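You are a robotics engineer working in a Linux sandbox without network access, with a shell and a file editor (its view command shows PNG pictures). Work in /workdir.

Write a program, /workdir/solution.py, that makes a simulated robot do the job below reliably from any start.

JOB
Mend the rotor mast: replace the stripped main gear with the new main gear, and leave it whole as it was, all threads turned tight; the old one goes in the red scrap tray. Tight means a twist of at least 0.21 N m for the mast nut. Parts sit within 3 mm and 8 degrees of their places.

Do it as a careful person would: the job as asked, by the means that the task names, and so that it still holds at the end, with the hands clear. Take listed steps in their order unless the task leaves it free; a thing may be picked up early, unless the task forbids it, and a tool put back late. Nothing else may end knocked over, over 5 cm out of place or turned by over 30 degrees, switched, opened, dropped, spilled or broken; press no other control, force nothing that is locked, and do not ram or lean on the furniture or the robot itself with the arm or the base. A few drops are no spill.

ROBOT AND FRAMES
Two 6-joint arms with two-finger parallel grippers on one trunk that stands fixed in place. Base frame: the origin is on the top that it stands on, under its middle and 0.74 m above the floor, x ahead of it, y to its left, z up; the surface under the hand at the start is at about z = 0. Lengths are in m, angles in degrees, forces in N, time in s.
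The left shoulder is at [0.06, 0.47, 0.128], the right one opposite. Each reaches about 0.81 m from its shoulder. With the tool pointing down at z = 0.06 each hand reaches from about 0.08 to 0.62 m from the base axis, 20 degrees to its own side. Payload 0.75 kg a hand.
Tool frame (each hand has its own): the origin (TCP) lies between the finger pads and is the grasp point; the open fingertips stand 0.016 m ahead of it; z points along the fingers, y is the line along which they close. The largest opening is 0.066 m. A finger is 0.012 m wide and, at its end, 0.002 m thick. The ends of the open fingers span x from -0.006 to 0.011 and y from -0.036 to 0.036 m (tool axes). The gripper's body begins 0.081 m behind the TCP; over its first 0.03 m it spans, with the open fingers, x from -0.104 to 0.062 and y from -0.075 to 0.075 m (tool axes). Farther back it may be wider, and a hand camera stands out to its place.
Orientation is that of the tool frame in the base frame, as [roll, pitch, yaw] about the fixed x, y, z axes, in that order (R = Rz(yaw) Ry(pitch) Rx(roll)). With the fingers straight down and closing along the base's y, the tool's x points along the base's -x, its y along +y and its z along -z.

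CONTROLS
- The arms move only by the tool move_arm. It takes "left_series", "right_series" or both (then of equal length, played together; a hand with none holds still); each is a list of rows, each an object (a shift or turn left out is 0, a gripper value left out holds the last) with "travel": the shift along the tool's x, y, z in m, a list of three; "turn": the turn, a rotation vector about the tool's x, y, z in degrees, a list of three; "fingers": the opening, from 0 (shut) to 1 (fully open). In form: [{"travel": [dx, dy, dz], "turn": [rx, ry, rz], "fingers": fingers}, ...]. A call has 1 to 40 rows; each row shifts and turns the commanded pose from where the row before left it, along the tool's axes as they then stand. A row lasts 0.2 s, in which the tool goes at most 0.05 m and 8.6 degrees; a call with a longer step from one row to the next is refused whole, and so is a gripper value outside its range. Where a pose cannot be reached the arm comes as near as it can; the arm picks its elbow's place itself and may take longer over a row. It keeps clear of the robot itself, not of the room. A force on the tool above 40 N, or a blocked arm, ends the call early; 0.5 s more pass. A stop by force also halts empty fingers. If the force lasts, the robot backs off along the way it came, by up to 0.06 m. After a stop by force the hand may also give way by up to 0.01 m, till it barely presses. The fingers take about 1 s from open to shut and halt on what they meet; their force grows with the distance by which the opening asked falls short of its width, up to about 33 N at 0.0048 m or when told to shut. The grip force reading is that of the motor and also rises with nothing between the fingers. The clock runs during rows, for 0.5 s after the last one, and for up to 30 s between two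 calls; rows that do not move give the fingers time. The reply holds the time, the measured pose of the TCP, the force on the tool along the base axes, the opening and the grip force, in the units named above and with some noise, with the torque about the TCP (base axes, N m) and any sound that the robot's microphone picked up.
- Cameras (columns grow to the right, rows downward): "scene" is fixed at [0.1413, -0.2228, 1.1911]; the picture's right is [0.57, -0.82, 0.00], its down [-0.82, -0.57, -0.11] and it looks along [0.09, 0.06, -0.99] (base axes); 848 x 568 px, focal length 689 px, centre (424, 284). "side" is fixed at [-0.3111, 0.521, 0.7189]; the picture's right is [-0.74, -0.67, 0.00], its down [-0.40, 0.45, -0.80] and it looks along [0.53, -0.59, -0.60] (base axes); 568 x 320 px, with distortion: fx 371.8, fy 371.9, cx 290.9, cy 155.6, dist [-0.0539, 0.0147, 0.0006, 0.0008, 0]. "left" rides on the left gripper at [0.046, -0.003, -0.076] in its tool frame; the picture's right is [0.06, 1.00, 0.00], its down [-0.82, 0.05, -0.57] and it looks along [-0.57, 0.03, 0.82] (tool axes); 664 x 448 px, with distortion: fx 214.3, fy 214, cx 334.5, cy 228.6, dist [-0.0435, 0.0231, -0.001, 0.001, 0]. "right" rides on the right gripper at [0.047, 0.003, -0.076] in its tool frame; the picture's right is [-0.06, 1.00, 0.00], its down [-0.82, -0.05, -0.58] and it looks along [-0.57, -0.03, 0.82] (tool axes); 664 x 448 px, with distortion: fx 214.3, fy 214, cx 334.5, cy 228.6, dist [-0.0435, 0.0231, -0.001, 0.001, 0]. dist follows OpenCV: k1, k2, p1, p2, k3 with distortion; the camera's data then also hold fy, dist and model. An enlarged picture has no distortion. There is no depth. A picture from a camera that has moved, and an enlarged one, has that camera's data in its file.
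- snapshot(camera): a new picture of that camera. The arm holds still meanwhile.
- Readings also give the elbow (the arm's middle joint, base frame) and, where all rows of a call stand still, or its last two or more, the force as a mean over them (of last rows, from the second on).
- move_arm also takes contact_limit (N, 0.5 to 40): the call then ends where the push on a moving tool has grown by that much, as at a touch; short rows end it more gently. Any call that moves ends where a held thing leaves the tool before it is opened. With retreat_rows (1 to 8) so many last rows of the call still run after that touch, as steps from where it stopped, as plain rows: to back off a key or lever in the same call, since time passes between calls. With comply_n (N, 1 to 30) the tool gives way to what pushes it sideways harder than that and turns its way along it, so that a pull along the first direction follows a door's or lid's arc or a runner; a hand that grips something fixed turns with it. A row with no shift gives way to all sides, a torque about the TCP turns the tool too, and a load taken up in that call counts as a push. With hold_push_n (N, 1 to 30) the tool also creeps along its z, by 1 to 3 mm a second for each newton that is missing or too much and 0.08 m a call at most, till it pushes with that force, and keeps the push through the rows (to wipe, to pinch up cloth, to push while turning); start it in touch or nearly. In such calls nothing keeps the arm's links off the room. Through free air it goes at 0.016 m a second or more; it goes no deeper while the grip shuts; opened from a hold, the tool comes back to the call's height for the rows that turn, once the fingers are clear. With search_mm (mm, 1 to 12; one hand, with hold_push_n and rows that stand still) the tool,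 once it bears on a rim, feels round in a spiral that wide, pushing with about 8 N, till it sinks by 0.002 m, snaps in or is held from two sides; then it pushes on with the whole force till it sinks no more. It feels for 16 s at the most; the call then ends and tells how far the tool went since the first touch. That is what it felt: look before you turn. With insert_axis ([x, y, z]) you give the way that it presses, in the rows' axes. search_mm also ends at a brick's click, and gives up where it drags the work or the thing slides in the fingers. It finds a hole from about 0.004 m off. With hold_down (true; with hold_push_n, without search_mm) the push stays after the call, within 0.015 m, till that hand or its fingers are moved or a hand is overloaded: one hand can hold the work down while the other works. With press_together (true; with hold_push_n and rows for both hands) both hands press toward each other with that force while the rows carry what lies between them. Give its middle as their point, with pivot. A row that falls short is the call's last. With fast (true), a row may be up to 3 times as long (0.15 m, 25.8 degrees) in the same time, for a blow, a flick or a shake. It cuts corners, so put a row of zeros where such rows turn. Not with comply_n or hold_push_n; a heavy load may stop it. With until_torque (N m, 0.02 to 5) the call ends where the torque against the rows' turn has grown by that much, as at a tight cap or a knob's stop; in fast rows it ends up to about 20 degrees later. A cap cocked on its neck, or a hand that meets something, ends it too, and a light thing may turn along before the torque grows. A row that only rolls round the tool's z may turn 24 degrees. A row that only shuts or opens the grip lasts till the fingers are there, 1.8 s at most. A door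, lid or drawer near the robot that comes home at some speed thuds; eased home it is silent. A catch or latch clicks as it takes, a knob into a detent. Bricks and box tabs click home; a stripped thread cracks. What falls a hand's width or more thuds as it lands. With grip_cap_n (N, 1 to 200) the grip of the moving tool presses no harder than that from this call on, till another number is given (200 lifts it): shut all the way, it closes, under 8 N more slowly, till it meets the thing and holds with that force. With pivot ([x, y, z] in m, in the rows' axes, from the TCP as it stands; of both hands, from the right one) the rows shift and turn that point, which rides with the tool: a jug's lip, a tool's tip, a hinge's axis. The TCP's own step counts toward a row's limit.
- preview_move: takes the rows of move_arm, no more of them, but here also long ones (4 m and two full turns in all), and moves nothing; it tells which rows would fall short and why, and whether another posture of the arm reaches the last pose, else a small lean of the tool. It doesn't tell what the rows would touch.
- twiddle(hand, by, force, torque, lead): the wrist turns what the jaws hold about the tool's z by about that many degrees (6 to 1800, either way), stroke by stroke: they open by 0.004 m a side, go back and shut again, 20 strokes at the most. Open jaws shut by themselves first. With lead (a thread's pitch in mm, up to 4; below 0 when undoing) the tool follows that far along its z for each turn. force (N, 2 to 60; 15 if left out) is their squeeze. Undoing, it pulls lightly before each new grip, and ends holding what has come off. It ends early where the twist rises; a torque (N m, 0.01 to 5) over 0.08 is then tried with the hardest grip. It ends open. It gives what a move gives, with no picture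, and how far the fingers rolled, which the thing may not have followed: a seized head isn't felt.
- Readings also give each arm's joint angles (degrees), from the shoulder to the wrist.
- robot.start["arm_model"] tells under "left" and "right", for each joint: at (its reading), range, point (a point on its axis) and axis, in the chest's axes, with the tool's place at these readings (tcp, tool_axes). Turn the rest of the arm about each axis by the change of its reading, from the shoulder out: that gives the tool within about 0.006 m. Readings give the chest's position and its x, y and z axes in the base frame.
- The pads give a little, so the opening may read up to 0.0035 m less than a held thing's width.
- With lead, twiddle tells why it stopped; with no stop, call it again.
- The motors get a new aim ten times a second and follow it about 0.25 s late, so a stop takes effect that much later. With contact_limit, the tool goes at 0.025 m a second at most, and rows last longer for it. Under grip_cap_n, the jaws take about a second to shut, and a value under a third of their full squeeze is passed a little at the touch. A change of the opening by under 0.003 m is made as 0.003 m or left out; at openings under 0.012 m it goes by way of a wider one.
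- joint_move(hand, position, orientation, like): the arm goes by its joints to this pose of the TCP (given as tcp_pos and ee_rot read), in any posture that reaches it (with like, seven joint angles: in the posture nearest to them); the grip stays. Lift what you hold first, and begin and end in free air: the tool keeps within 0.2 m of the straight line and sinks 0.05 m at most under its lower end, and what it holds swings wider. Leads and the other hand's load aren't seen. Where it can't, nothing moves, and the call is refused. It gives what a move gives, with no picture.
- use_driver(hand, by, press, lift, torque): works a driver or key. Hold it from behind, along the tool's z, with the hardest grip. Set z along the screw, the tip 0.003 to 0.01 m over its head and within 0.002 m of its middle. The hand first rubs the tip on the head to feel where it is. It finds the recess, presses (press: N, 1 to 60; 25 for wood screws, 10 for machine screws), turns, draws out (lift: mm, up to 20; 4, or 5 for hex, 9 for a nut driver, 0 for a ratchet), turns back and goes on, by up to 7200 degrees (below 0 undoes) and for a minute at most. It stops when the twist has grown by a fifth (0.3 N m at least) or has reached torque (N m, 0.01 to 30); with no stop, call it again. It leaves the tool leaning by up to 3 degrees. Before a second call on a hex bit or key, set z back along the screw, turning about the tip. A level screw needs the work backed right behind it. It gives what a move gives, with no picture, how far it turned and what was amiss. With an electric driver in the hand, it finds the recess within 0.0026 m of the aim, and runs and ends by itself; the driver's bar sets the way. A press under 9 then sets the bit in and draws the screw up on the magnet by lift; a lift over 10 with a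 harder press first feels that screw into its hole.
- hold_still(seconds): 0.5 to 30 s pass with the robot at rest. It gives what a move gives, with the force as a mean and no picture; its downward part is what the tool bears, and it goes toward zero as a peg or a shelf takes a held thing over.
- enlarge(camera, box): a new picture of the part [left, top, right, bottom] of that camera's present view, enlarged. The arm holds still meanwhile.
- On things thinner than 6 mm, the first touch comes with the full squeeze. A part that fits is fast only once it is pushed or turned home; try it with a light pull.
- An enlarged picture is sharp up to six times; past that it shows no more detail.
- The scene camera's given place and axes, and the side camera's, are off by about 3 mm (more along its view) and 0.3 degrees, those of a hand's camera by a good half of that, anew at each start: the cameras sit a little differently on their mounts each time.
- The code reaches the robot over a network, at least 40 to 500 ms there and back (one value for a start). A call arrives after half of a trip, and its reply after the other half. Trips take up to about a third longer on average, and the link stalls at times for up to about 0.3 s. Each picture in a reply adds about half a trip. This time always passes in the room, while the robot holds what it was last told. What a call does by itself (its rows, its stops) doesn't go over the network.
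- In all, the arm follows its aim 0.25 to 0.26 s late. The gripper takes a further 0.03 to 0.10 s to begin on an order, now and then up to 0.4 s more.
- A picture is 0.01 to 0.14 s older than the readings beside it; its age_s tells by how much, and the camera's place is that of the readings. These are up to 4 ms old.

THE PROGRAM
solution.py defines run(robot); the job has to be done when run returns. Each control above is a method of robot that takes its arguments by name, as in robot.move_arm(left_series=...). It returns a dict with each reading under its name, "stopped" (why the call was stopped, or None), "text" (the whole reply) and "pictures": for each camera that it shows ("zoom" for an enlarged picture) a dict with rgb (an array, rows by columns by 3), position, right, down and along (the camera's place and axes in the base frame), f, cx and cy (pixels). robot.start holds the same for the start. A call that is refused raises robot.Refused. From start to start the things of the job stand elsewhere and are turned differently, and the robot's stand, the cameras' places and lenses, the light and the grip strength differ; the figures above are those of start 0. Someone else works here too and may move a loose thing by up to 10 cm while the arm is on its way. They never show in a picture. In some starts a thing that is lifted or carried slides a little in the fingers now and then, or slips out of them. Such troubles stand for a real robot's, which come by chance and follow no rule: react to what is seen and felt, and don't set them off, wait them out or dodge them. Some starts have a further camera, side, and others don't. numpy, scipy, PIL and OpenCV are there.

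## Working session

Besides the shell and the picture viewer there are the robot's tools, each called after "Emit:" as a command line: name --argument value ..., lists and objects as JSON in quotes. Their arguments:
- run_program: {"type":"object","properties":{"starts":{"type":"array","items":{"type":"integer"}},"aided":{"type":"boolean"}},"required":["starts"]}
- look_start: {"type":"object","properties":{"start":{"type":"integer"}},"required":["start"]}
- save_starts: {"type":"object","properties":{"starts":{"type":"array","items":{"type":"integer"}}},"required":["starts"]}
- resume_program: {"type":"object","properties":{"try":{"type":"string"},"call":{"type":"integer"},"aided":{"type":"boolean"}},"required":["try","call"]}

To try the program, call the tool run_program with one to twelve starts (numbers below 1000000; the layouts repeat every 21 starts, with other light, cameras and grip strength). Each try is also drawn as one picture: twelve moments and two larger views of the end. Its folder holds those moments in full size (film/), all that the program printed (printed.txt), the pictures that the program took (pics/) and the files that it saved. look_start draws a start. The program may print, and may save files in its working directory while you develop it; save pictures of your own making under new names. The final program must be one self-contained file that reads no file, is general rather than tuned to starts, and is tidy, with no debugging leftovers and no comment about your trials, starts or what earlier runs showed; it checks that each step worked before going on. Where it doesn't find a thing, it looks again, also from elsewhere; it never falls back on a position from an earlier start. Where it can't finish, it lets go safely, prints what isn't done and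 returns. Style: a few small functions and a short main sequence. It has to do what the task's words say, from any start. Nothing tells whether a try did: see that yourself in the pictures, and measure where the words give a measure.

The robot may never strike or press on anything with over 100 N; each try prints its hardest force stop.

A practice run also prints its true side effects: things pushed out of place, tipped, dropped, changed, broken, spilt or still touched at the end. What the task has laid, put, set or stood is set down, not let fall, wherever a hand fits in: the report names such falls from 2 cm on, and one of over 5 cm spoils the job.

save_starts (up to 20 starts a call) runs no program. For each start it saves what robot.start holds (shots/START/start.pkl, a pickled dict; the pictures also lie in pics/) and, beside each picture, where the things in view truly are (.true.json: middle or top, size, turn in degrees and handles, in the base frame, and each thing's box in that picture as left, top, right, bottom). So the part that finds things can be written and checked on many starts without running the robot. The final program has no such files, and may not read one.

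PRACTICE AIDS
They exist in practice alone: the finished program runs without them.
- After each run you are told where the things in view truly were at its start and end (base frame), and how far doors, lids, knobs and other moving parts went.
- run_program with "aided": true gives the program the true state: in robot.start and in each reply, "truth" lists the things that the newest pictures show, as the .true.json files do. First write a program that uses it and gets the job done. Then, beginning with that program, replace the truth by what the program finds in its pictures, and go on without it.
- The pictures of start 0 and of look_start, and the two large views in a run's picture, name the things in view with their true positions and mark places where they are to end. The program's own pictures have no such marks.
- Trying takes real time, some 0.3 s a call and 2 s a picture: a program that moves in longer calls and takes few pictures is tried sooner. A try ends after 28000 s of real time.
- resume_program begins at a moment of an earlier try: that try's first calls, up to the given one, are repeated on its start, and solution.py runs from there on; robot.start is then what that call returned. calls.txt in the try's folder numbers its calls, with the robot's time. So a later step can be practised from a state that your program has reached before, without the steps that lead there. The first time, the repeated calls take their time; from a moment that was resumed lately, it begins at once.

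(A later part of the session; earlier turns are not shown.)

Emit:
run_program --starts '[0,9,15,2,3,5,6,8,10,11,17,19]' --aided true

```text
start 0: the program ran to its end; ended at 868 s after 458 calls; force stops 0; side effects: none; picture: runs/022_start0/film.png
truly, at the start (base frame, m): main gear middle [0.272, 0.258, 0.024], turned -121.0 degrees; bearing block middle [0.27, -0.08, 0.088], turned -90.0 degrees; swashplate middle [0.266, -0.08, 0.12], turned -90.0 degrees; rotor head middle [0.27, -0.08, 0.152], turned -90.0 degrees; mast nut middle [0.27, -0.08, 0.174], turned -90.0 degrees; stripped main gear middle [0.27, -0.08, 0.06], turned -90.0 degrees; red scrap tray inside top [0.285, -0.33, 0.014], turned -90.0 degrees; mast stand middle [0.27, -0.08, 0.093], turned -90.0 degrees; scrap tray middle [0.285, -0.33, 0.023], turned -90.0 degrees; rotor project board middle [0.325, -0.08, 0.01], turned -90.0 degrees; rotor leaflet middle [0.575, -0.415, 0.133], turned -92.0 degrees; blue tool box lid middle [0.623, 0.355, 0.27], turned to -0.0 degrees (shut 0.0, open 100.0)
truly, at the end (base frame, m): main gear middle [0.271, -0.081, 0.06], turned -89.0 degrees; bearing block middle [0.271, -0.081, 0.088], turned -90.0 degrees; swashplate middle [0.267, -0.08, 0.12], turned -90.0 degrees; rotor head middle [0.271, -0.08, 0.152], turned -90.0 degrees; mast nut middle [0.271, -0.081, 0.174], turned -99.0 degrees; stripped main gear middle [0.288, -0.326, 0.028], turned -90.0 degrees; red scrap tray inside top [0.286, -0.33, 0.014], turned -90.0 degrees; scrap tray middle [0.286, -0.33, 0.023], turned -90.0 degrees; rotor leaflet middle [0.575, -0.415, 0.133], turned -92.0 degrees; blue tool box lid middle [0.623, 0.355, 0.27], turned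 to -0.0 degrees (shut 0.0, open 100.0); blue tool box middle [0.63, 0.352, 0.115], turned 65.0 degrees; mast stand middle [0.271, -0.081, 0.093], turned -90.0 degrees
truly, parts that move: blue tool box lid turns from 0 (shut) to 100 (open) degrees: -0 at the start, -0 to -0 on the way, -0 at the end

start 9: the program ran to its end; ended at 921 s after 528 calls; force stops 0; side effects: none; picture: runs/022_start9/film.png
truly, at the start (base frame, m): main gear middle [0.253, 0.191, 0.024], turned -146.0 degrees; bearing block middle [0.27, -0.08, 0.088], turned -90.0 degrees; swashplate middle [0.266, -0.08, 0.12], turned -90.0 degrees; rotor head middle [0.27, -0.08, 0.152], turned -90.0 degrees; mast nut middle [0.27, -0.08, 0.174], turned -90.0 degrees; stripped main gear middle [0.27, -0.08, 0.06], turned -90.0 degrees; red scrap tray inside top [0.285, -0.33, 0.014], turned -90.0 degrees; blue tool box lid middle [0.623, 0.355, 0.27], turned to -0.0 degrees (shut 0.0, open 100.0); scrap tray middle [0.285, -0.33, 0.023], turned -90.0 degrees; blue tool box middle [0.631, 0.352, 0.115], turned 65.0 degrees; mast stand middle [0.27, -0.08, 0.093], turned -90.0 degrees; rotor project board middle [0.325, -0.08, 0.01], turned -90.0 degrees; rotor leaflet middle [0.591, -0.388, 0.133], turned -86.0 degrees
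truly, at the end (base frame, m): main gear middle [0.27, -0.081, 0.06], turned -90.0 degrees; bearing block middle [0.27, -0.08, 0.088], turned -90.0 degrees; swashplate middle [0.266, -0.081, 0.12], turned -90.0 degrees; rotor head middle [0.27, -0.081, 0.152], turned -90.0 degrees; mast nut middle [0.27, -0.081, 0.174], turned -128.0 degrees; stripped main gear middle [0.288, -0.326, 0.028], turned -90.0 degrees; red scrap tray inside top [0.285, -0.33, 0.014], turned -90.0 degrees; scrap tray middle [0.285, -0.33, 0.023], turned -90.0 degrees; blue tool box lid middle [0.623, 0.355, 0.27], turned to -0.0 degrees (shut 0.0, open 100.0); rotor leaflet middle [0.591, -0.388, 0.133], turned -86.0 degrees; blue tool box middle [0.631, 0.352, 0.115], turned 65.0 degrees
truly, parts that move: blue tool box lid turns from 0 (shut) to 100 (open) degrees: -0 at the start, -0 to -0 on the way, -0 at the end
[251] the new gear is not between the fingers
[338] the bearing block is not between the fingers

start 15: the program ran to its end; ended at 974 s after 616 calls; force stops 0; side effects: none; picture: runs/022_start15/film.png
truly, at the start (base frame, m): main gear middle [0.321, 0.178, 0.024], turned 168.0 degrees; bearing block middle [0.27, -0.03, 0.088], turned -90.0 degrees; swashplate middle [0.266, -0.03, 0.12], turned -90.0 degrees; rotor head middle [0.27, -0.03, 0.152], turned -90.0 degrees; mast nut middle [0.27, -0.03, 0.174], turned -90.0 degrees; stripped main gear middle [0.27, -0.03, 0.06], turned -90.0 degrees; red scrap tray inside top [0.285, -0.28, 0.014], turned -90.0 degrees; blue tool box lid middle [0.623, 0.405, 0.27], turned to -0.0 degrees (shut 0.0, open 100.0); mast stand middle [0.27, -0.03, 0.093], turned -90.0 degrees; blue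 tool box middle [0.631, 0.402, 0.115], turned 65.0 degrees; rotor project board middle [0.325, -0.03, 0.01], turned -90.0 degrees; scrap tray middle [0.285, -0.28, 0.023], turned -90.0 degrees
truly, at the end (base frame, m): main gear middle [0.27, -0.032, 0.06], turned 91.0 degrees; bearing block middle [0.27, -0.031, 0.088], turned -104.0 degrees; swashplate middle [0.266, -0.031, 0.12], turned -90.0 degrees; rotor head middle [0.27, -0.032, 0.152], turned -90.0 degrees; mast nut middle [0.27, -0.031, 0.174], turned -103.0 degrees; stripped main gear middle [0.287, -0.279, 0.028], turned -93.0 degrees; red scrap tray inside top [0.285, -0.281, 0.014], turned -90.0 degrees; scrap tray middle [0.285, -0.281, 0.023], turned -90.0 degrees; rotor leaflet middle [0.567, -0.391, 0.133], turned -90.0 degrees; blue tool box lid middle [0.623, 0.405, 0.27], turned to -0.0 degrees (shut 0.0, open 100.0); blue tool box middle [0.631, 0.402, 0.115], turned 65.0 degrees
truly, parts that move: blue tool box lid turns from 0 (shut) to 100 (open) degrees: -0 at the start, -0 to -0 on the way, -0 at the end
[160] the bearing block is not between the fingers
[322] the new gear does not go down the mast

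start 2: the program ran to its end; ended at 787 s after 465 calls; force stops 0; side effects: none; picture: runs/022_start2/film.png
truly, at the start (base frame, m): main gear middle [0.266, 0.19, 0.024], turned -150.0 degrees; bearing block middle [0.27, -0.08, 0.088], turned -90.0 degrees; swashplate middle [0.266, -0.08, 0.12], turned -90.0 degrees; rotor head middle [0.27, -0.08, 0.152], turned -90.0 degrees; mast nut middle [0.27, -0.08, 0.174], turned -90.0 degrees; stripped main gear middle [0.27, -0.08, 0.06], turned -90.0 degrees; red scrap tray inside top [0.285, -0.33, 0.014], turned -90.0 degrees; mast stand middle [0.27, -0.08, 0.093], turned -90.0 degrees; scrap tray middle [0.285, -0.33, 0.023], turned -90.0 degrees; rotor project board middle [0.325, -0.08, 0.01], turned -90.0 degrees; rotor leaflet middle [0.603, -0.393, 0.133], turned -90.0 degrees
truly, at the end (base frame, m): main gear middle [0.27, -0.081, 0.06], turned -89.0 degrees; bearing block middle [0.27, -0.08, 0.088], turned -90.0 degrees; swashplate middle [0.266, -0.08, 0.12], turned -90.0 degrees; rotor head middle [0.27, -0.08, 0.152], turned -90.0 degrees; mast nut middle [0.27, -0.081, 0.174], turned -125.0 degrees; stripped main gear middle [0.288, -0.327, 0.028], turned -91.0 degrees; red scrap tray inside top [0.285, -0.33, 0.014], turned -90.0 degrees; scrap tray middle [0.285, -0.33, 0.023], turned -90.0 degrees; blue tool box lid middle [0.623, 0.355, 0.27], turned to -0.0 degrees (shut 0.0, open 100.0); rotor leaflet middle [0.603, -0.393, 0.133], turned -90.0 degrees; blue tool box middle [0.63, 0.352, 0.115], turned 65.0 degrees
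truly, parts that move: blue tool box lid turns from 0 (shut) to 100 (open) degrees: -0 at the start, -0 to -0 on the way, -0 at the end

start 3: the program ran to its end; ended at 943 s after 583 calls; force stops 0; side effects: none; picture: runs/022_start3/film.png
truly, at the start (base frame, m): main gear middle [0.331, 0.207, 0.024], turned -52.0 degrees; bearing block middle [0.27, -0.08, 0.088], turned -90.0 degrees; swashplate middle [0.266, -0.08, 0.12], turned -90.0 degrees; rotor head middle [0.27, -0.08, 0.152], turned -90.0 degrees; mast nut middle [0.27, -0.08, 0.174], turned -90.0 degrees; stripped main gear middle [0.27, -0.08, 0.06], turned -90.0 degrees; red scrap tray inside top [0.285, -0.33, 0.014], turned -90.0 degrees; scrap tray middle [0.285, -0.33, 0.023], turned -90.0 degrees; mast stand middle [0.27, -0.08, 0.093], turned -90.0 degrees; rotor project board middle [0.325, -0.08, 0.01], turned -90.0 degrees; rotor leaflet middle [0.584, -0.395, 0.133], turned -88.0 degrees
truly, at the end (base frame, m): main gear middle [0.271, -0.081, 0.06], turned -91.0 degrees; bearing block middle [0.27, -0.081, 0.088], turned -90.0 degrees; swashplate middle [0.266, -0.08, 0.12], turned -90.0 degrees; rotor head middle [0.271, -0.081, 0.152], turned -90.0 degrees; mast nut middle [0.271, -0.081, 0.174], turned -117.0 degrees; stripped main gear middle [0.288, -0.328, 0.028], turned -90.0 degrees; red scrap tray inside top [0.285, -0.33, 0.014], turned -90.0 degrees; scrap tray middle [0.285, -0.33, 0.023], turned -90.0 degrees; blue tool box lid middle [0.623, 0.355, 0.27], turned to -0.0 degrees (shut 0.0, open 100.0); rotor leaflet middle [0.584, -0.395, 0.133], turned -88.0 degrees; blue tool box middle [0.631, 0.352, 0.115], turned 65.0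 degrees
truly, parts that move: blue tool box lid turns from 0 (shut) to 100 (open) degrees: -0 at the start, -0 to -0 on the way, -0 at the end
[282] the new gear does not go down the mast
[420] the swashplate is not between the fingers

start 5: the program ran to its end; ended at 841 s after 521 calls; force stops 0; side effects: none; picture: runs/022_start5/film.png
truly, at the start (base frame, m): main gear middle [0.321, 0.23, 0.024], turned -158.0 degrees; bearing block middle [0.27, -0.08, 0.088], turned -90.0 degrees; swashplate middle [0.266, -0.08, 0.12], turned -90.0 degrees; rotor head middle [0.27, -0.08, 0.152], turned -90.0 degrees; mast nut middle [0.27, -0.08, 0.174], turned -90.0 degrees; stripped main gear middle [0.27, -0.08, 0.06], turned -90.0 degrees; red scrap tray inside top [0.285, -0.33, 0.014], turned -90.0 degrees; mast stand middle [0.27, -0.08, 0.093], turned -90.0 degrees; scrap tray middle [0.285, -0.33, 0.023], turned -90.0 degrees; rotor project board middle [0.325, -0.08, 0.01], turned -90.0 degrees; blue tool box lid middle [0.623, 0.355, 0.27], turned to -0.0 degrees (shut 0.0, open 100.0); blue tool box middle [0.631, 0.352, 0.115], turned 65.0 degrees; rotor leaflet middle [0.607, -0.39, 0.133], turned -91.0 degrees
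truly, at the end (base frame, m): main gear middle [0.27, -0.081, 0.06], turned -89.0 degrees; bearing block middle [0.27, -0.08, 0.088], turned -102.0 degrees; swashplate middle [0.266, -0.081, 0.12], turned -90.0 degrees; rotor head middle [0.27, -0.081, 0.152], turned -90.0 degrees; mast nut middle [0.27, -0.081, 0.174], turned -89.0 degrees; stripped main gear middle [0.288, -0.327, 0.028], turned -89.0 degrees; red scrap tray inside top [0.285, -0.33, 0.014], turned -90.0 degrees; scrap tray middle [0.285, -0.33, 0.023], turned -90.0 degrees; blue tool box lid middle [0.623, 0.355, 0.27], turned to -0.0 degrees (shut 0.0, open 100.0); rotor leaflet middle [0.607, -0.39, 0.133], turned -91.0 degrees; blue tool box middle [0.631, 0.352, 0.115], turned 65.0 degrees
truly, parts that move: blue tool box lid turns from 0 (shut) to 100 (open) degrees: -0 at the start, -0 to -0 on the way, -0 at the end
[113] the rotor head is not between the fingers
[351] the swashplate is not between the fingers

start 6: the program ran to its end; ended at 826 s after 514 calls; force stops 0; side effects: none; picture: runs/022_start6/film.png
truly, at the start (base frame, m): main gear middle [0.25, 0.235, 0.024], turned 139.0 degrees; swashplate middle [0.266, -0.08, 0.12], turned -90.0 degrees; rotor head middle [0.27, -0.08, 0.152], turned -90.0 degrees; mast nut middle [0.27, -0.08, 0.174], turned -90.0 degrees; stripped main gear middle [0.27, -0.08, 0.06], turned -90.0 degrees; red scrap tray inside top [0.285, -0.33, 0.014], turned -90.0 degrees; scrap tray middle [0.285, -0.33, 0.023], turned -90.0 degrees; blue tool box lid middle [0.623, 0.355, 0.27], turned to -0.0 degrees (shut 0.0, open 100.0); mast stand middle [0.27, -0.08, 0.093], turned -90.0 degrees; rotor project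 board middle [0.325, -0.08, 0.01], turned -90.0 degrees; rotor leaflet middle [0.591, -0.408, 0.133], turned -95.0 degrees; blue tool box middle [0.63, 0.352, 0.115], turned 65.0 degrees
truly, at the end (base frame, m): main gear middle [0.271, -0.08, 0.06], turned 90.0 degrees; bearing block middle [0.27, -0.081, 0.088], turned -90.0 degrees; swashplate middle [0.266, -0.08, 0.12], turned -90.0 degrees; rotor head middle [0.27, -0.08, 0.152], turned -91.0 degrees; mast nut middle [0.27, -0.08, 0.174], turned -123.0 degrees; stripped main gear middle [0.289, -0.327, 0.028], turned -90.0 degrees; red scrap tray inside top [0.285, -0.33, 0.014], turned -90.0 degrees; scrap tray middle [0.285, -0.33, 0.023], turned -90.0 degrees; blue tool box lid middle [0.623, 0.355, 0.27], turned to -0.0 degrees (shut 0.0, open 100.0); rotor leaflet middle [0.591, -0.408, 0.133], turned -95.0 degrees; blue tool box middle [0.63, 0.352, 0.115], turned 65.0 degrees; mast stand middle [0.27, -0.08, 0.093], turned -90.0 degrees
truly, parts that move: blue tool box lid turns from 0 (shut) to 100 (open) degrees: -0 at the start, -0 to -0 on the way, -0 at the end
[244] the new gear is not where it was

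start 8: the program ran to its end; ended at 1009 s after 554 calls; force stops 0; side effects: none; picture: runs/022_start8/film.png
truly, at the start (base frame, m): main gear middle [0.295, 0.183, 0.024], turned -123.0 degrees; bearing block middle [0.27, -0.08, 0.088], turned -90.0 degrees; swashplate middle [0.266, -0.08, 0.12], turned -90.0 degrees; rotor head middle [0.27, -0.08, 0.152], turned -90.0 degrees; mast nut middle [0.27, -0.08, 0.174], turned -90.0 degrees; stripped main gear middle [0.27, -0.08, 0.06], turned -90.0 degrees; red scrap tray inside top [0.285, -0.33, 0.014], turned -90.0 degrees; blue tool box lid middle [0.623, 0.355, 0.27], turned to -0.0 degrees (shut 0.0, open 100.0); scrap tray middle [0.285, -0.33, 0.023], turned -90.0 degrees; blue tool box middle [0.631, 0.352, 0.115], turned 65.0 degrees; mast stand middle [0.27, -0.08, 0.093], turned -90.0 degrees; rotor project board middle [0.325, -0.08, 0.01], turned -90.0 degrees; rotor leaflet middle [0.592, -0.403, 0.133], turned -96.0 degrees
truly, at the end (base frame, m): main gear middle [0.27, -0.081, 0.06], turned -90.0 degrees; bearing block middle [0.27, -0.08, 0.088], turned -90.0 degrees; swashplate middle [0.266, -0.08, 0.12], turned -91.0 degrees; rotor head middle [0.27, -0.08, 0.152], turned -91.0 degrees; mast nut middle [0.27, -0.08, 0.174], turned -116.0 degrees; stripped main gear middle [0.289, -0.327, 0.028], turned -89.0 degrees; red scrap tray inside top [0.285, -0.33, 0.014], turned -90.0 degrees; scrap tray middle [0.285, -0.33, 0.023], turned -90.0 degrees; blue tool box lid middle [0.623, 0.355, 0.27], turned to -0.0 degrees (shut 0.0, open 100.0); rotor leaflet middle [0.592, -0.403, 0.133], turned -96.0 degrees; blue tool box middle [0.631, 0.352, 0.115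], turned 65.0 degrees; mast stand middle [0.27, -0.08, 0.093], turned -90.0 degrees
truly, parts that move: blue tool box lid turns from 0 (shut) to 100 (open) degrees: -0 at the start, -0 to -0 on the way, -0 at the end
[337] the swashplate does not sit right
[370] the swashplate does not sit right
[405] the swashplate does not sit right

start 10: the program ran to its end; ended at 1070 s after 533 calls; force stops 0; side effects: none; picture: runs/022_start10/film.png
truly, at the start (base frame, m): main gear middle [0.337, 0.191, 0.024], turned 11.0 degrees; swashplate middle [0.266, -0.08, 0.12], turned -90.0 degrees; rotor head middle [0.27, -0.08, 0.152], turned -90.0 degrees; mast nut middle [0.27, -0.08, 0.174], turned -90.0 degrees; stripped main gear middle [0.27, -0.08, 0.06], turned -90.0 degrees; red scrap tray inside top [0.285, -0.33, 0.014], turned -90.0 degrees; blue tool box lid middle [0.623, 0.355, 0.27], turned to -0.0 degrees (shut 0.0, open 100.0); scrap tray middle [0.285, -0.33, 0.023], turned -90.0 degrees; blue tool box middle [0.63, 0.352, 0.115], turned 65.0 degrees; mast stand middle [0.27, -0.08, 0.093], turned -90.0 degrees; rotor project board middle [0.325, -0.08, 0.01], turned -90.0 degrees; blue tool box latch middle [0.748, 0.392, 0.237], turned to -0.0 degrees (shut 0.0, open 80.0); rotor leaflet middle [0.614, -0.392, 0.133], turned -89.0 degrees
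truly, at the end (base frame, m): main gear middle [0.27, -0.081, 0.06], turned 89.0 degrees; bearing block middle [0.271, -0.08, 0.088], turned -93.0 degrees; swashplate middle [0.266, -0.08, 0.12], turned -90.0 degrees; rotor head middle [0.27, -0.081, 0.152], turned -90.0 degrees; mast nut middle [0.27, -0.08, 0.174], turned -93.0 degrees; stripped main gear middle [0.291, -0.325, 0.028], turned -89.0 degrees; red scrap tray inside top [0.286, -0.33, 0.014], turned -90.0 degrees; scrap tray middle [0.286, -0.33, 0.023], turned -90.0 degrees; blue tool box lid middle [0.623, 0.355, 0.27], turned to -0.0 degrees (shut 0.0, open 100.0); rotor leaflet middle [0.614, -0.392, 0.133], turned -89.0 degrees; blue tool box middle [0.63, 0.352, 0.115], turned 65.0 degrees; mast stand middle [0.27, -0.08, 0.093], turned -90.0 degrees
truly, parts that move: blue tool box lid turns from 0 (shut) to 100 (open) degrees: -0 at the start, -0 to -0 on the way, -0 at the end; blue tool box latch turns from 0 (shut) to 80 (open) degrees: -0 at the start, -0 to -0 on the way, -0 at the end
[188] the stripped gear is not between the fingers
[377] the swashplate does not sit right

start 11: the program ran to its end; ended at 894 s after 494 calls; force stops 0; side effects: none; picture: runs/022_start11/film.png
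truly, at the start (base frame, m): main gear middle [0.188, 0.206, 0.023], turned -154.0 degrees; bearing block middle [0.27, -0.08, 0.088], turned -90.0 degrees; swashplate middle [0.266, -0.08, 0.12], turned -90.0 degrees; rotor head middle [0.27, -0.08, 0.152], turned -90.0 degrees; mast nut middle [0.27, -0.08, 0.174], turned -90.0 degrees; stripped main gear middle [0.27, -0.08, 0.06], turned -90.0 degrees; red scrap tray inside top [0.285, -0.33, 0.014], turned -90.0 degrees; mast stand middle [0.27, -0.08, 0.093], turned -90.0 degrees; scrap tray middle [0.285, -0.33, 0.023], turned -90.0 degrees; rotor project board middle [0.325, -0.08, 0.01], turned -90.0 degrees; blue tool box lid middle [0.623, 0.355, 0.27], turned to -0.0 degrees (shut 0.0, open 100.0); blue tool box middle [0.63, 0.352, 0.115], turned 65.0 degrees; rotor leaflet middle [0.594, -0.408, 0.133], turned -84.0 degrees
truly, at the end (base frame, m): main gear middle [0.27, -0.08, 0.06], turned -91.0 degrees; bearing block middle [0.271, -0.08, 0.088], turned -91.0 degrees; swashplate middle [0.266, -0.08, 0.12], turned -90.0 degrees; rotor head middle [0.27, -0.079, 0.152], turned -90.0 degrees; mast nut middle [0.27, -0.08, 0.174], turned -120.0 degrees; stripped main gear middle [0.288, -0.327, 0.028], turned -89.0 degrees; red scrap tray inside top [0.285, -0.33, 0.014], turned -90.0 degrees; scrap tray middle [0.285, -0.33, 0.023], turned -90.0 degrees; blue tool box lid middle [0.623, 0.355, 0.27], turned to -0.0 degrees (shut 0.0, open 100.0); rotor leaflet middle [0.594, -0.408, 0.133], turned -84.0 degrees; blue tool box middle [0.63, 0.352, 0.115], turned 65.0 degrees
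truly, parts that move: blue tool box lid turns from 0 (shut) to 100 (open) degrees: -0 at the start, -0 to -0 on the way, -0 at the end
[270] the new gear does not sit right
[368] the rotor head is not between the fingers

start 17: the program ran to its end; ended at 859 s after 516 calls; force stops 0; side effects: none; picture: runs/022_start17/film.png
truly, at the start (base frame, m): main gear middle [0.208, 0.071, 0.024], turned -70.0 degrees; bearing block middle [0.27, -0.08, 0.088], turned -90.0 degrees; swashplate middle [0.266, -0.08, 0.12], turned -90.0 degrees; rotor head middle [0.27, -0.08, 0.152], turned -90.0 degrees; mast nut middle [0.27, -0.08, 0.174], turned -90.0 degrees; stripped main gear middle [0.27, -0.08, 0.06], turned -90.0 degrees; red scrap tray inside top [0.285, -0.33, 0.014], turned -90.0 degrees; blue tool box lid middle [0.623, 0.355, 0.27], turned to -0.0 degrees (shut 0.0, open 100.0); scrap tray middle [0.285, -0.33, 0.023], turned -90.0 degrees; blue tool box middle [0.631, 0.352, 0.115], turned 65.0 degrees; mast stand middle [0.27, -0.08, 0.093], turned -90.0 degrees; rotor project board middle [0.325, -0.08, 0.01], turned -90.0 degrees; rotor leaflet middle [0.594, -0.39, 0.133], turned -95.0 degrees
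truly, at the end (base frame, m): main gear middle [0.27, -0.081, 0.06], turned -91.0 degrees; bearing block middle [0.271, -0.081, 0.088], turned -97.0 degrees; swashplate middle [0.266, -0.081, 0.12], turned -90.0 degrees; rotor head middle [0.27, -0.081, 0.152], turned -90.0 degrees; mast nut middle [0.27, -0.081, 0.174], turned -91.0 degrees; stripped main gear middle [0.288, -0.326, 0.028], turned -89.0 degrees; red scrap tray inside top [0.285, -0.33, 0.014], turned -90.0 degrees; scrap tray middle [0.285, -0.33, 0.023], turned -90.0 degrees; blue tool box lid middle [0.623, 0.355, 0.27], turned to -0.0 degrees (shut 0.0, open 100.0); rotor leaflet middle [0.594, -0.39, 0.133], turned -95.0 degrees; blue tool box middle [0.631, 0.352, 0.115], turned 65.0 degrees; mast stand middle [0.27, -0.081, 0.093], turned -90.0 degrees
truly, parts that move: blue tool box lid turns from 0 (shut) to 100 (open) degrees: -0 at the start, -0 to -0 on the way, -0 at the end
[253] the new gear is not where it was

start 19: the program ran to its end; ended at 796 s after 475 calls; force stops 0; side effects: none; picture: runs/022_start19/film.png
truly, at the start (base frame, m): main gear middle [0.186, 0.215, 0.023], turned 94.0 degrees; bearing block middle [0.27, -0.08, 0.088], turned -90.0 degrees; swashplate middle [0.266, -0.08, 0.12], turned -90.0 degrees; rotor head middle [0.27, -0.08, 0.152], turned -90.0 degrees; mast nut middle [0.27, -0.08, 0.174], turned -90.0 degrees; stripped main gear middle [0.27, -0.08, 0.06], turned -90.0 degrees; red scrap tray inside top [0.285, -0.33, 0.014], turned -90.0 degrees; mast stand middle [0.27, -0.08, 0.093], turned -90.0 degrees; rotor project board middle [0.325, -0.08, 0.01], turned -90.0 degrees; scrap tray middle [0.285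, -0.33, 0.023], turned -90.0 degrees; rotor leaflet middle [0.598, -0.389, 0.133], turned -92.0 degrees; blue tool box lid middle [0.623, 0.355, 0.27], turned to -0.0 degrees (shut 0.0, open 100.0)
truly, at the end (base frame, m): main gear middle [0.27, -0.08, 0.06], turned 89.0 degrees; bearing block middle [0.27, -0.08, 0.088], turned -91.0 degrees; swashplate middle [0.266, -0.081, 0.12], turned -90.0 degrees; rotor head middle [0.27, -0.081, 0.152], turned -90.0 degrees; mast nut middle [0.27, -0.081, 0.174], turned -105.0 degrees; stripped main gear middle [0.289, -0.327, 0.028], turned -91.0 degrees; red scrap tray inside top [0.285, -0.33, 0.014], turned -90.0 degrees; scrap tray middle [0.285, -0.33, 0.023], turned -90.0 degrees; blue tool box lid middle [0.623, 0.355, 0.27], turned to -0.0 degrees (shut 0.0, open 100.0); rotor leaflet middle [0.598, -0.389, 0.133], turned -92.0 degrees; blue tool box middle [0.63, 0.352, 0.115], turned 65.0 degrees
truly, parts that move: blue tool box lid turns from 0 (shut) to 100 (open) degrees: -0 at the start, -0 to -0 on the way, -0 at the end
[186] the stripped gear is not between the fingers
```

```bash
cd /workdir; for s in 0 9 15 2 3 5 6 8 10 11 17 19; do echo "--- $s"; grep -h '!!\|MOVED\|PRINT\|False' runs/022_start$s/log.txt | grep -v 'torque grew\|roll 330' | sed 's/; the commanded pose.*now//; s/stopped in //; s/array//' | cut -c1-170; done
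```

```text
--- 0
--- 9
[249] !! row 6 (left hand): the held thing left the tool the   [('left', ([ 70., 202.,  41.]), [0.3389, 0.1204, 0.0872], 0.0)]
[251] PRINT the new gear is not between the fingers
[336] !! row 7 (right hand): the held thing left the tool the  [('right', ([ -38., -125.,   39.]), [0.2338, -0.2101, 0.0904], 0.0)]
[338] PRINT the bearing block is not between the fingers
--- 15
[158] !! row 6 (right hand): the held thing left the tool the  [('right', ([  0.,   3., 142.]), [0.2717, -0.0336, 0.1814], 0.0076)]
[160] PRINT the bearing block is not between the fingers
[322] PRINT the new gear does not go down the mast
--- 2
--- 3
[282] PRINT the new gear does not go down the mast
[420] PRINT the swashplate is not between the fingers
--- 5
[111] !! row 8 (right hand): the held thing left the tool the  [('right', ([130., -66., 223.]), [0.402, -0.1501, 0.0785], 0.0)]
[113] PRINT the rotor head is not between the fingers
[351] PRINT the swashplate is not between the fingers
--- 6
[243] MOVED main gear [0.34, 0.121, 0.024] (call 242) -> [0.306, 0.078, 0.024] yaw 90.0->89.0 tilt 0
[244] spot new gear False r0.01 c0.14 s0.27 t-1.00 [ 70.1 200.5  10.5] y-0.2 l2.0 |est-true [33.6 42.7  0.5] ty179.0 tt0
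[244] PRINT the new gear is not where it was
--- 8
[337] PRINT the swashplate does not sit right
[370] PRINT the swashplate does not sit right
[405] PRINT the swashplate does not sit right
--- 10
[186] !! row 6 (right hand): the held thing left the tool the  [('right', ([-1., -1., 77.]), [0.2739, -0.0871, 0.1166], 0.0092)]
[188] PRINT the stripped gear is not between the fingers
[377] PRINT the swashplate does not sit right
[443] spot mast nut False r0.12 c0.42 s0.80 t0.37 [ 134.7 -199.2   10. ] y0.0 l0.0 |est-true [0.7 3.8 0. ] ty149.0 tt0
--- 11
[270] PRINT the new gear does not sit right
[366] !! row 7 (right hand): the held thing left the tool the  [('right', ([129., -67.,  30.]), [0.4043, -0.1538, 0.0896], 0.0)]
[368] PRINT the rotor head is not between the fingers
--- 17
[252] MOVED main gear [0.338, 0.121, 0.024] (call 251) -> [0.383, 0.16, 0.024] yaw -91.0->-94.0 tilt 0
[253] spot new gear False r0.01 c0.04 s0.09 t-1.00 [ 67.8 201.3  10.8] y-1.0 l1.6 |est-true [-45.4 -38.4   0.8] ty-4.0 tt0
[253] PRINT the new gear is not where it was
--- 19
[184] !! row 6 (right hand): the held thing left the tool the  [('right', ([-1., -2., 77.]), [0.2689, -0.083, 0.1266], 0.0092)]
[186] PRINT the stripped gear is not between the fingers
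```

```bash
cd /workdir; for s in 0 9 15 2 3 5 6 8 10 11 17 19; do echo -n "$s: "; sed -n '/start the nut/,$p' runs/022_start$s/log.txt | grep 'roll 330\|roll 4' | awk '{printf "%s%s/%s ", ($4=="False"?"!":""), ($3==4?"":int($6)), $8}'; sed -n '/start the nut/,$p' runs/022_start$s/log.txt | grep 'spot mast nut' | tail -2 | sed 's/.*ty/ty/; s/ tt.*//' | tr '\n' ' '; echo; done
```

```text
0: 165/0.05 165/0.06 165/0.04 166/0.04 165/0.06 165/0.02 !-71/-0.21 /0.26 /0.32 /0.34 /0.43 ty97.0 ty-9.0 
9: 165/0.06 165/0.05 165/0.01 166/0.03 165/0.03 165/0.07 !-76/-0.23 /0.26 /0.31 /0.39 ty59.0 ty-38.0 
15: 165/0.06 165/0.06 165/0.04 166/0.03 165/0.04 165/0.02 !-71/-0.11 /0.19 /0.20 /0.24 /0.28 /0.37 ty97.0 ty-13.0 
2: 164/0.08 165/0.04 165/0.05 165/0.03 165/0.02 165/0.04 !-68/-0.17 /0.35 ty70.0 ty-35.0 
3: 165/0.06 165/0.05 165/0.02 165/0.01 165/0.06 165/0.01 !-72/-0.13 /0.16 /0.15 /0.25 /0.33 ty77.0 ty-27.0 
5: 165/0.01 165/0.07 165/0.03 165/0.05 165/0.05 165/0.05 !-72/-0.12 /0.19 /0.21 /0.12 /0.23 /0.23 /0.29 /0.34 /0.44 0/0.00 ty114.0 ty1.0 
6: 165/0.09 165/0.02 165/0.01 165/0.05 165/0.04 166/0.06 !-73/-0.15 /0.22 /0.21 /0.24 /0.30 /0.31 /0.21 /0.15 /0.34 0/-0.01 ty74.0 ty-33.0 
8: 165/0.07 165/0.04 165/0.06 165/0.01 165/0.07 165/0.04 !-62/-0.11 /0.17 /0.22 /0.23 /0.25 /0.36 0/-0.01 ty85.0 ty-26.0 
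10: 164/0.05 165/0.08 165/-0.00 165/0.03 165/0.02 166/0.03 !-74/-0.20 /0.21 /0.26 /0.29 /0.38 ty100.0 ty-3.0 
11: 165/0.04 165/0.04 165/0.03 165/0.01 165/0.02 166/0.07 !-79/-0.18 /0.22 /0.27 /0.37 ty69.0 ty-30.0 
17: 165/0.05 165/0.07 165/0.03 166/0.05 166/0.08 165/0.07 !-70/-0.14 /0.18 /0.14 /0.19 /0.19 /0.26 /0.29 /0.36 /0.39 0/0.00 ty113.0 ty-1.0 
19: 164/0.04 165/0.06 165/0.03 165/0.04 165/0.01 165/0.06 !-68/-0.17 /0.20 /0.27 /0.32 /0.39 ty93.0 ty-15.0 
```

```bash
cd /workdir; f(){ awk -v a=$2 -v b=$3 '{n=substr($1,2)+0} n>=a&&n<=b' runs/022_start$1/log.txt | grep -v "${4:-xxx}" | cut -c1-175; echo; }; f 15 268 322 'look\|  move'; f 15 355 385 'look\|  move'; f 3 232 282 'look\|  move'; f 3 412 428; f 5 344 358
```

```text
[271] spot new gear True r0.01 c0.52 s0.70 t1.00 [ 71.3 199.3  10.2] y-1.5 l0.1 |est-true [0.3 0.2 0.2] ty180.0 tt0
[281] hold True new gear s0.54 w0.031 d [ 2.6  0.2 -2.3] [-0.5  0.  -0.3] part [ -3.1   3.9 198.5] y0.6 l0.6 |est-true [-1.2  1.8  1.5] ty182.0 tt0
[290] lower x6 12.0 part [-1.   0.6 58. ] y-0.2 l0.4 F[-5.5, 10.2, 13.7]
[296] hold True new gear s0.52 w0.0306 d [ 0.7 -0.3 -0.6] [-0.5  2.3 -2.2] part [  0.1   0.3 199.6] y1.9 l2.6 |est-true [-1.5  1.7  1.6] ty184.0 tt2
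[302] lower x3 83.9 part [ -1.   -0.5 129.9] y0.1 l1.1 F[-3.8, 8.3, 8.2]
[307] hold True new gear s0.53 w0.0302 d [ 0.8 -0.3 -0.8] [-0.1  2.7 -1.6] part [ -1.8   2.5 202.3] y4.0 l2.6 |est-true [-1.4  2.   1.3] ty187.0 tt3
[311] lower x2 110.6 part [  0.   -2.1 156.6] y2.6 l1.5 F[-3.0, 3.9, 11.0]
[315] hold True new gear s0.48 w0.0302 d [ 1.8 -0.1 -2.9] [-0.   7.4 -0.7] part [ -0.9   3.5 202. ] y-1.6 l7.3 |est-true [-1.3  1.8  1.9] ty182.0 tt10
[321] lower x2 119.0 part [  0.7  -2.6 165.1] y-2.4 l2.2 F[-2.8, 5.7, 15.9]
[322] PRINT the new gear does not go down the mast

[361] hold True new gear s0.69 w0.0313 d [-0.3  0.3  0. ] [-0.1  0.2 -0.6] part [ 70.1 199.   60. ] y0.7 l0.2 |est-true [-0.9 -0.1  0. ] ty180.0 tt0
[363] lower x1 0.3 part [ 71.  198.3  10.3] y-0.2 l0.3 F[-0.4, 1.9, 18.7]
[378] spot new gear True r0.12 c0.53 s0.71 t1.00 [ 71.2 199.7  10.3] y-0.8 l0.6 |est-true [-0.8  0.8  0.3] ty179.0 tt0
[382] spot new gear True r0.01 c0.50 s0.70 t1.00 [ 71.  199.   10.2] y-3.2 l0.2 |est-true [-1.   0.   0.2] ty179.0 tt0

[240] spot new gear True r0.12 c0.52 s0.58 t1.00 [ 70.6 202.1  11.2] y-1.5 l1.8 |est-true [0.7 0.6 1.2] ty-1.0 tt0
[244] spot new gear True r0.01 c0.54 s0.59 t1.00 [ 70.6 201.   10.4] y1.3 l0.5 |est-true [ 0.7 -0.9  0.4] ty-1.0 tt0
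[254] hold True new gear s0.53 w0.0308 d [ 1.4  0.5 -1.5] [-0.2 -0.1  0.4] part [ -0.6   2.  201.4] y-0.1 l0.7 |est-true [-0.7  1.9  2.4] ty-2.0 tt1
[259] lower x2 110.4 part [ -0.2  -1.4 156.4] y-0.3 l1.2 F[-2.3, 4.5, 14.9]
[263] hold True new gear s0.44 w0.0304 d [ 2.3 -0.2 -2.1] [-0.5 10.5 -1.6] part [ -0.8   3.8 198.8] y1.6 l10.7 |est-true [-0.9  1.3  1.6] ty2.0 tt9
[266] lower x2 119.7 part [  1.3  -1.7 165.9] y0.3 l2.5 F[-1.3, 8.0, 18.3]
[270] hold True new gear s0.50 w0.0304 d [ 1.2 -0.2 -1.8] [-0.   2.4 -1.2] part [ -1.3   2.7 199.7] y3.5 l2.7 |est-true [-1.   2.1  1.7] ty4.0 tt4
[273] lower x2 120.2 part [  0.8  -2.2 166.4] y2.5 l2.6 F[-3.0, 8.4, 17.9]
[277] hold True new gear s0.49 w0.0304 d [ 0.4 -0.3 -0.6] [ 0.3  2.7 -0.1] part [  0.4   1.8 198.9] y-2.4 l3.0 |est-true [-1.4  2.1  1.8] ty-1.0 tt5
[281] lower x2 118.5 part [ -0.1  -2.2 164.6] y-2.5 l2.1 F[-1.3, 8.9, 14.9]
[282] PRINT the new gear does not go down the mast

[412]   move x1 to [  42. -124.  225.] err [ 0.6 -0.7  0.3] [-0.   0.2  0. ]
[413]   move x1 to [  42. -124.   77.] err [-0.2  1.8  0. ] [-0.   0.1  0.1]
[414] look True s0.62 shift [-0.5  0.3 -0. ] [0. 0. 0.] at [  42. -122.   77.]
[415] spot swashplate True r0.01 c0.79 s0.73 t1.00 [  40.2 -124.3    8.6] y-89.9 l0.7 |est-true [ 0.   0.8 -1.4] ty-90.0 tt0
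[416]   move x1 to [  43. -124.   59.] err [-0.2 -1.4  0.8] [-0.   0.1 -0.3]
[417]   move x1 to [  43. -124.   47.] err [-0.3 -0.7 -0.4] [-0.2  0.1  0.2]
[420] PRINT the swashplate is not between the fingers

[344]   move x1 to [  43. -123.   77.] err [-2.3 -0.5  2.6] [0.1 0.1 0.1]
[345] look True s0.62 shift [-0.1  0.1  0.1] [ 0.1  0.1 -0.1] at [  40. -124.   79.]
[346] spot swashplate True r0.01 c0.76 s0.68 t1.00 [  40.9 -123.3    8.6] y-88.2 l0.7 |est-true [ 0.6  0.7 -1.4] ty-88.0 tt0
[347]   move x1 to [  43. -123.   59.] err [-0.2  1.9  0.9] [-0.1  0.   0.2]
[348]   move x1 to [  43. -123.   47.] err [ 1.1  0.1 -0.7] [-0.   0.  -0.1]
[351] PRINT the swashplate is not between the fingers
```

```bash
cd /workdir; f(){ awk -v a=$2 -v b=$3 '{n=substr($1,2)+0} n>=a&&n<=b' runs/022_start$1/log.txt | grep -v "${4:-xxx}" | cut -c1-175; echo; }; f 8 325 440 'look\|  move'; f 10 365 385 'look\|  move'; f 11 255 280 'look\|  move'; f 10 440 452 'look\|  move'
```

```text
[325] hold True swashplate s0.77 w0.0176 d [ 0.5  0.  -2.1] [-0.2  0.1  0.2] part [ -0.5  -1.7 201.1] y-0.1 l0.6 |est-true [-0.4  0.4  0.1] ty0.0 tt0
[332] lower x5 0.7 part [  0.3   0.5 102.7] y-0.0 l0.4 F[0.8, 1.4, 15.6]
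[337] spot swashplate True r0.006 c0.69 s0.72 t0.88 [ -0.5   0.3 102.1] y8.1 l0.1 |est-true [-0.4 -0.2  0.1] ty0.0 tt0
[337] PRINT the swashplate does not sit right
[345] spot swashplate True r0.006 c0.76 s0.78 t0.88 [ -0.3   0.6 101.5] y0.2 l0.0 |est-true [-0.3  0.5 -0.5] ty0.0 tt0
[350] spot swashplate True r0.006 c0.71 s0.78 t0.88 [ -0.5   0.3 102.4] y0.5 l0.1 |est-true [-0.4  0.3  0.4] ty0.0 tt0
[359] hold True swashplate s0.76 w0.0176 d [-1.7 -0.1 -1.3] [ 0.  -0.4  0.9] part [ -0.1   1.5 200.4] y-0.8 l0.2 |est-true [-0.   0.6  0.4] ty-1.0 tt0
[365] lower x5 0.1 part [  0.6   0.7 102.1] y-0.0 l0.7 F[0.7, 1.5, 16.9]
[370] spot swashplate True r0.006 c0.70 s0.73 t0.88 [  0.4  -0.  102. ] y7.6 l0.1 |est-true [-0.5 -0.5 -0. ] ty0.0 tt0
[370] PRINT the swashplate does not sit right
[378] spot swashplate True r0.006 c0.75 s0.80 t0.88 [  0.6   0.1 101.4] y-0.0 l0.2 |est-true [-0.3  0.1 -0.6] ty0.0 tt0
[383] spot swashplate True r0.006 c0.70 s0.73 t0.88 [  0.5   0.1 102.2] y24.8 l0.1 |est-true [-0.1 -1.6  0.2] ty0.0 tt0
[393] hold True swashplate s0.65 w0.0176 d [-0.  -0.1 -1.1] [ 0.2 -0.1 -7.9] part [ -1.1  -1.5 200.6] y7.8 l0.2 |est-true [-0.1 -2.   0.6] ty-25.0 tt0
[400] lower x5 0.6 part [  0.1   1.1 102.6] y0.0 l0.6 F[-0.3, 1.1, 16.1]
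[405] spot swashplate True r0.006 c0.71 s0.73 t0.88 [  0.    0.3 102.1] y-25.7 l0.1 |est-true [-0.6 -1.   0.1] ty-33.0 tt0
[405] PRINT the swashplate does not sit right
[413] spot swashplate True r0.006 c0.76 s0.78 t0.94 [ -0.    0.8 101.5] y-32.5 l0.2 |est-true [-0.4 -0.1 -0.5] ty-33.0 tt0
[417] spot swashplate True r0.006 c0.72 s0.77 t0.90 [  0.1   0.5 102.3] y-32.1 l0.1 |est-true [-0.3 -0.4  0.3] ty-33.0 tt0
[426] hold True swashplate s0.78 w0.0176 d [ 0.6 -0.1  0. ] [-0.1  0.2  0.7] part [ -0.8  -0.4 199.4] y-0.6 l0.3 |est-true [-0.7 -0.3  0.4] ty-1.0 tt0
[432] lower x5 -0.1 part [  0.3   0.2 101.9] y-0.1 l0.6 F[-0.3, -0.2, 11.5]
[437] spot swashplate True r0.006 c0.73 s0.76 t0.88 [  0.2  -0.5 101.9] y0.6 l0.1 |est-true [ 0.2 -0.5 -0.1] ty0.0 tt0

[366] hold True swashplate s0.74 w0.0177 d [ 0.9 -0.1 -1.3] [-0.1  0.5  7.4] part [ -0.3  -0.7 200.1] y-7.3 l0.7 |est-true [-0.3 -0.   1.1] ty-8.0 tt1
[372] lower x5 0.7 part [ -0.    1.  102.7] y0.1 l0.7 F[-0.5, 0.1, 18.2]
[377] spot swashplate True r0.006 c0.70 s0.70 t0.86 [  0.3   0.  102.2] y28.6 l0.1 |est-true [-0.2 -1.8  0.2] ty-2.0 tt0
[377] PRINT the swashplate does not sit right
[385] spot swashplate True r0.006 c0.75 s0.78 t0.94 [  0.5   0.4 101.5] y-2.0 l0.1 |est-true [-0.5  0.5 -0.5] ty-2.0 tt0

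[257] hold True new gear s0.50 w0.0308 d [-0.4  0.4 -0.4] [-0.3 -0.9 -0.4] part [ -0.7   0.4 200.4] y0.5 l0.6 |est-true [ 0.2 -0.4  0.4] ty-2.0 tt0
[266] lower x7 0.9 part [ 0.3 -2.  46.9] y0.1 l0.6 F[-3.2, 2.5, 9.1]
[270] spot new gear True r0.006 c0.41 s0.60 t1.00 [ 0.1 -0.1 46. ] y15.9 l0.1 |est-true [ 0.  -0.1  0. ] ty-1.0 tt0
[270] PRINT the new gear does not sit right

[443] spot mast nut False r0.12 c0.42 s0.80 t0.37 [ 134.7 -199.2   10. ] y0.0 l0.0 |est-true [0.7 3.8 0. ] ty149.0 tt0
[447] spot mast nut True r0.45 c0.87 s0.91 t1.00 [ 134.3 -203.8   10. ] y0.0 l0.1 |est-true [ 0.4 -0.8 -0. ] ty149.0 tt0
[450] spot mast nut True r0.12 c0.51 s0.80 t0.47 [ 134.5 -202.6    8.2] y0.0 l0.1 |est-true [ 0.5  0.4 -1.8] ty149.0 tt0
```

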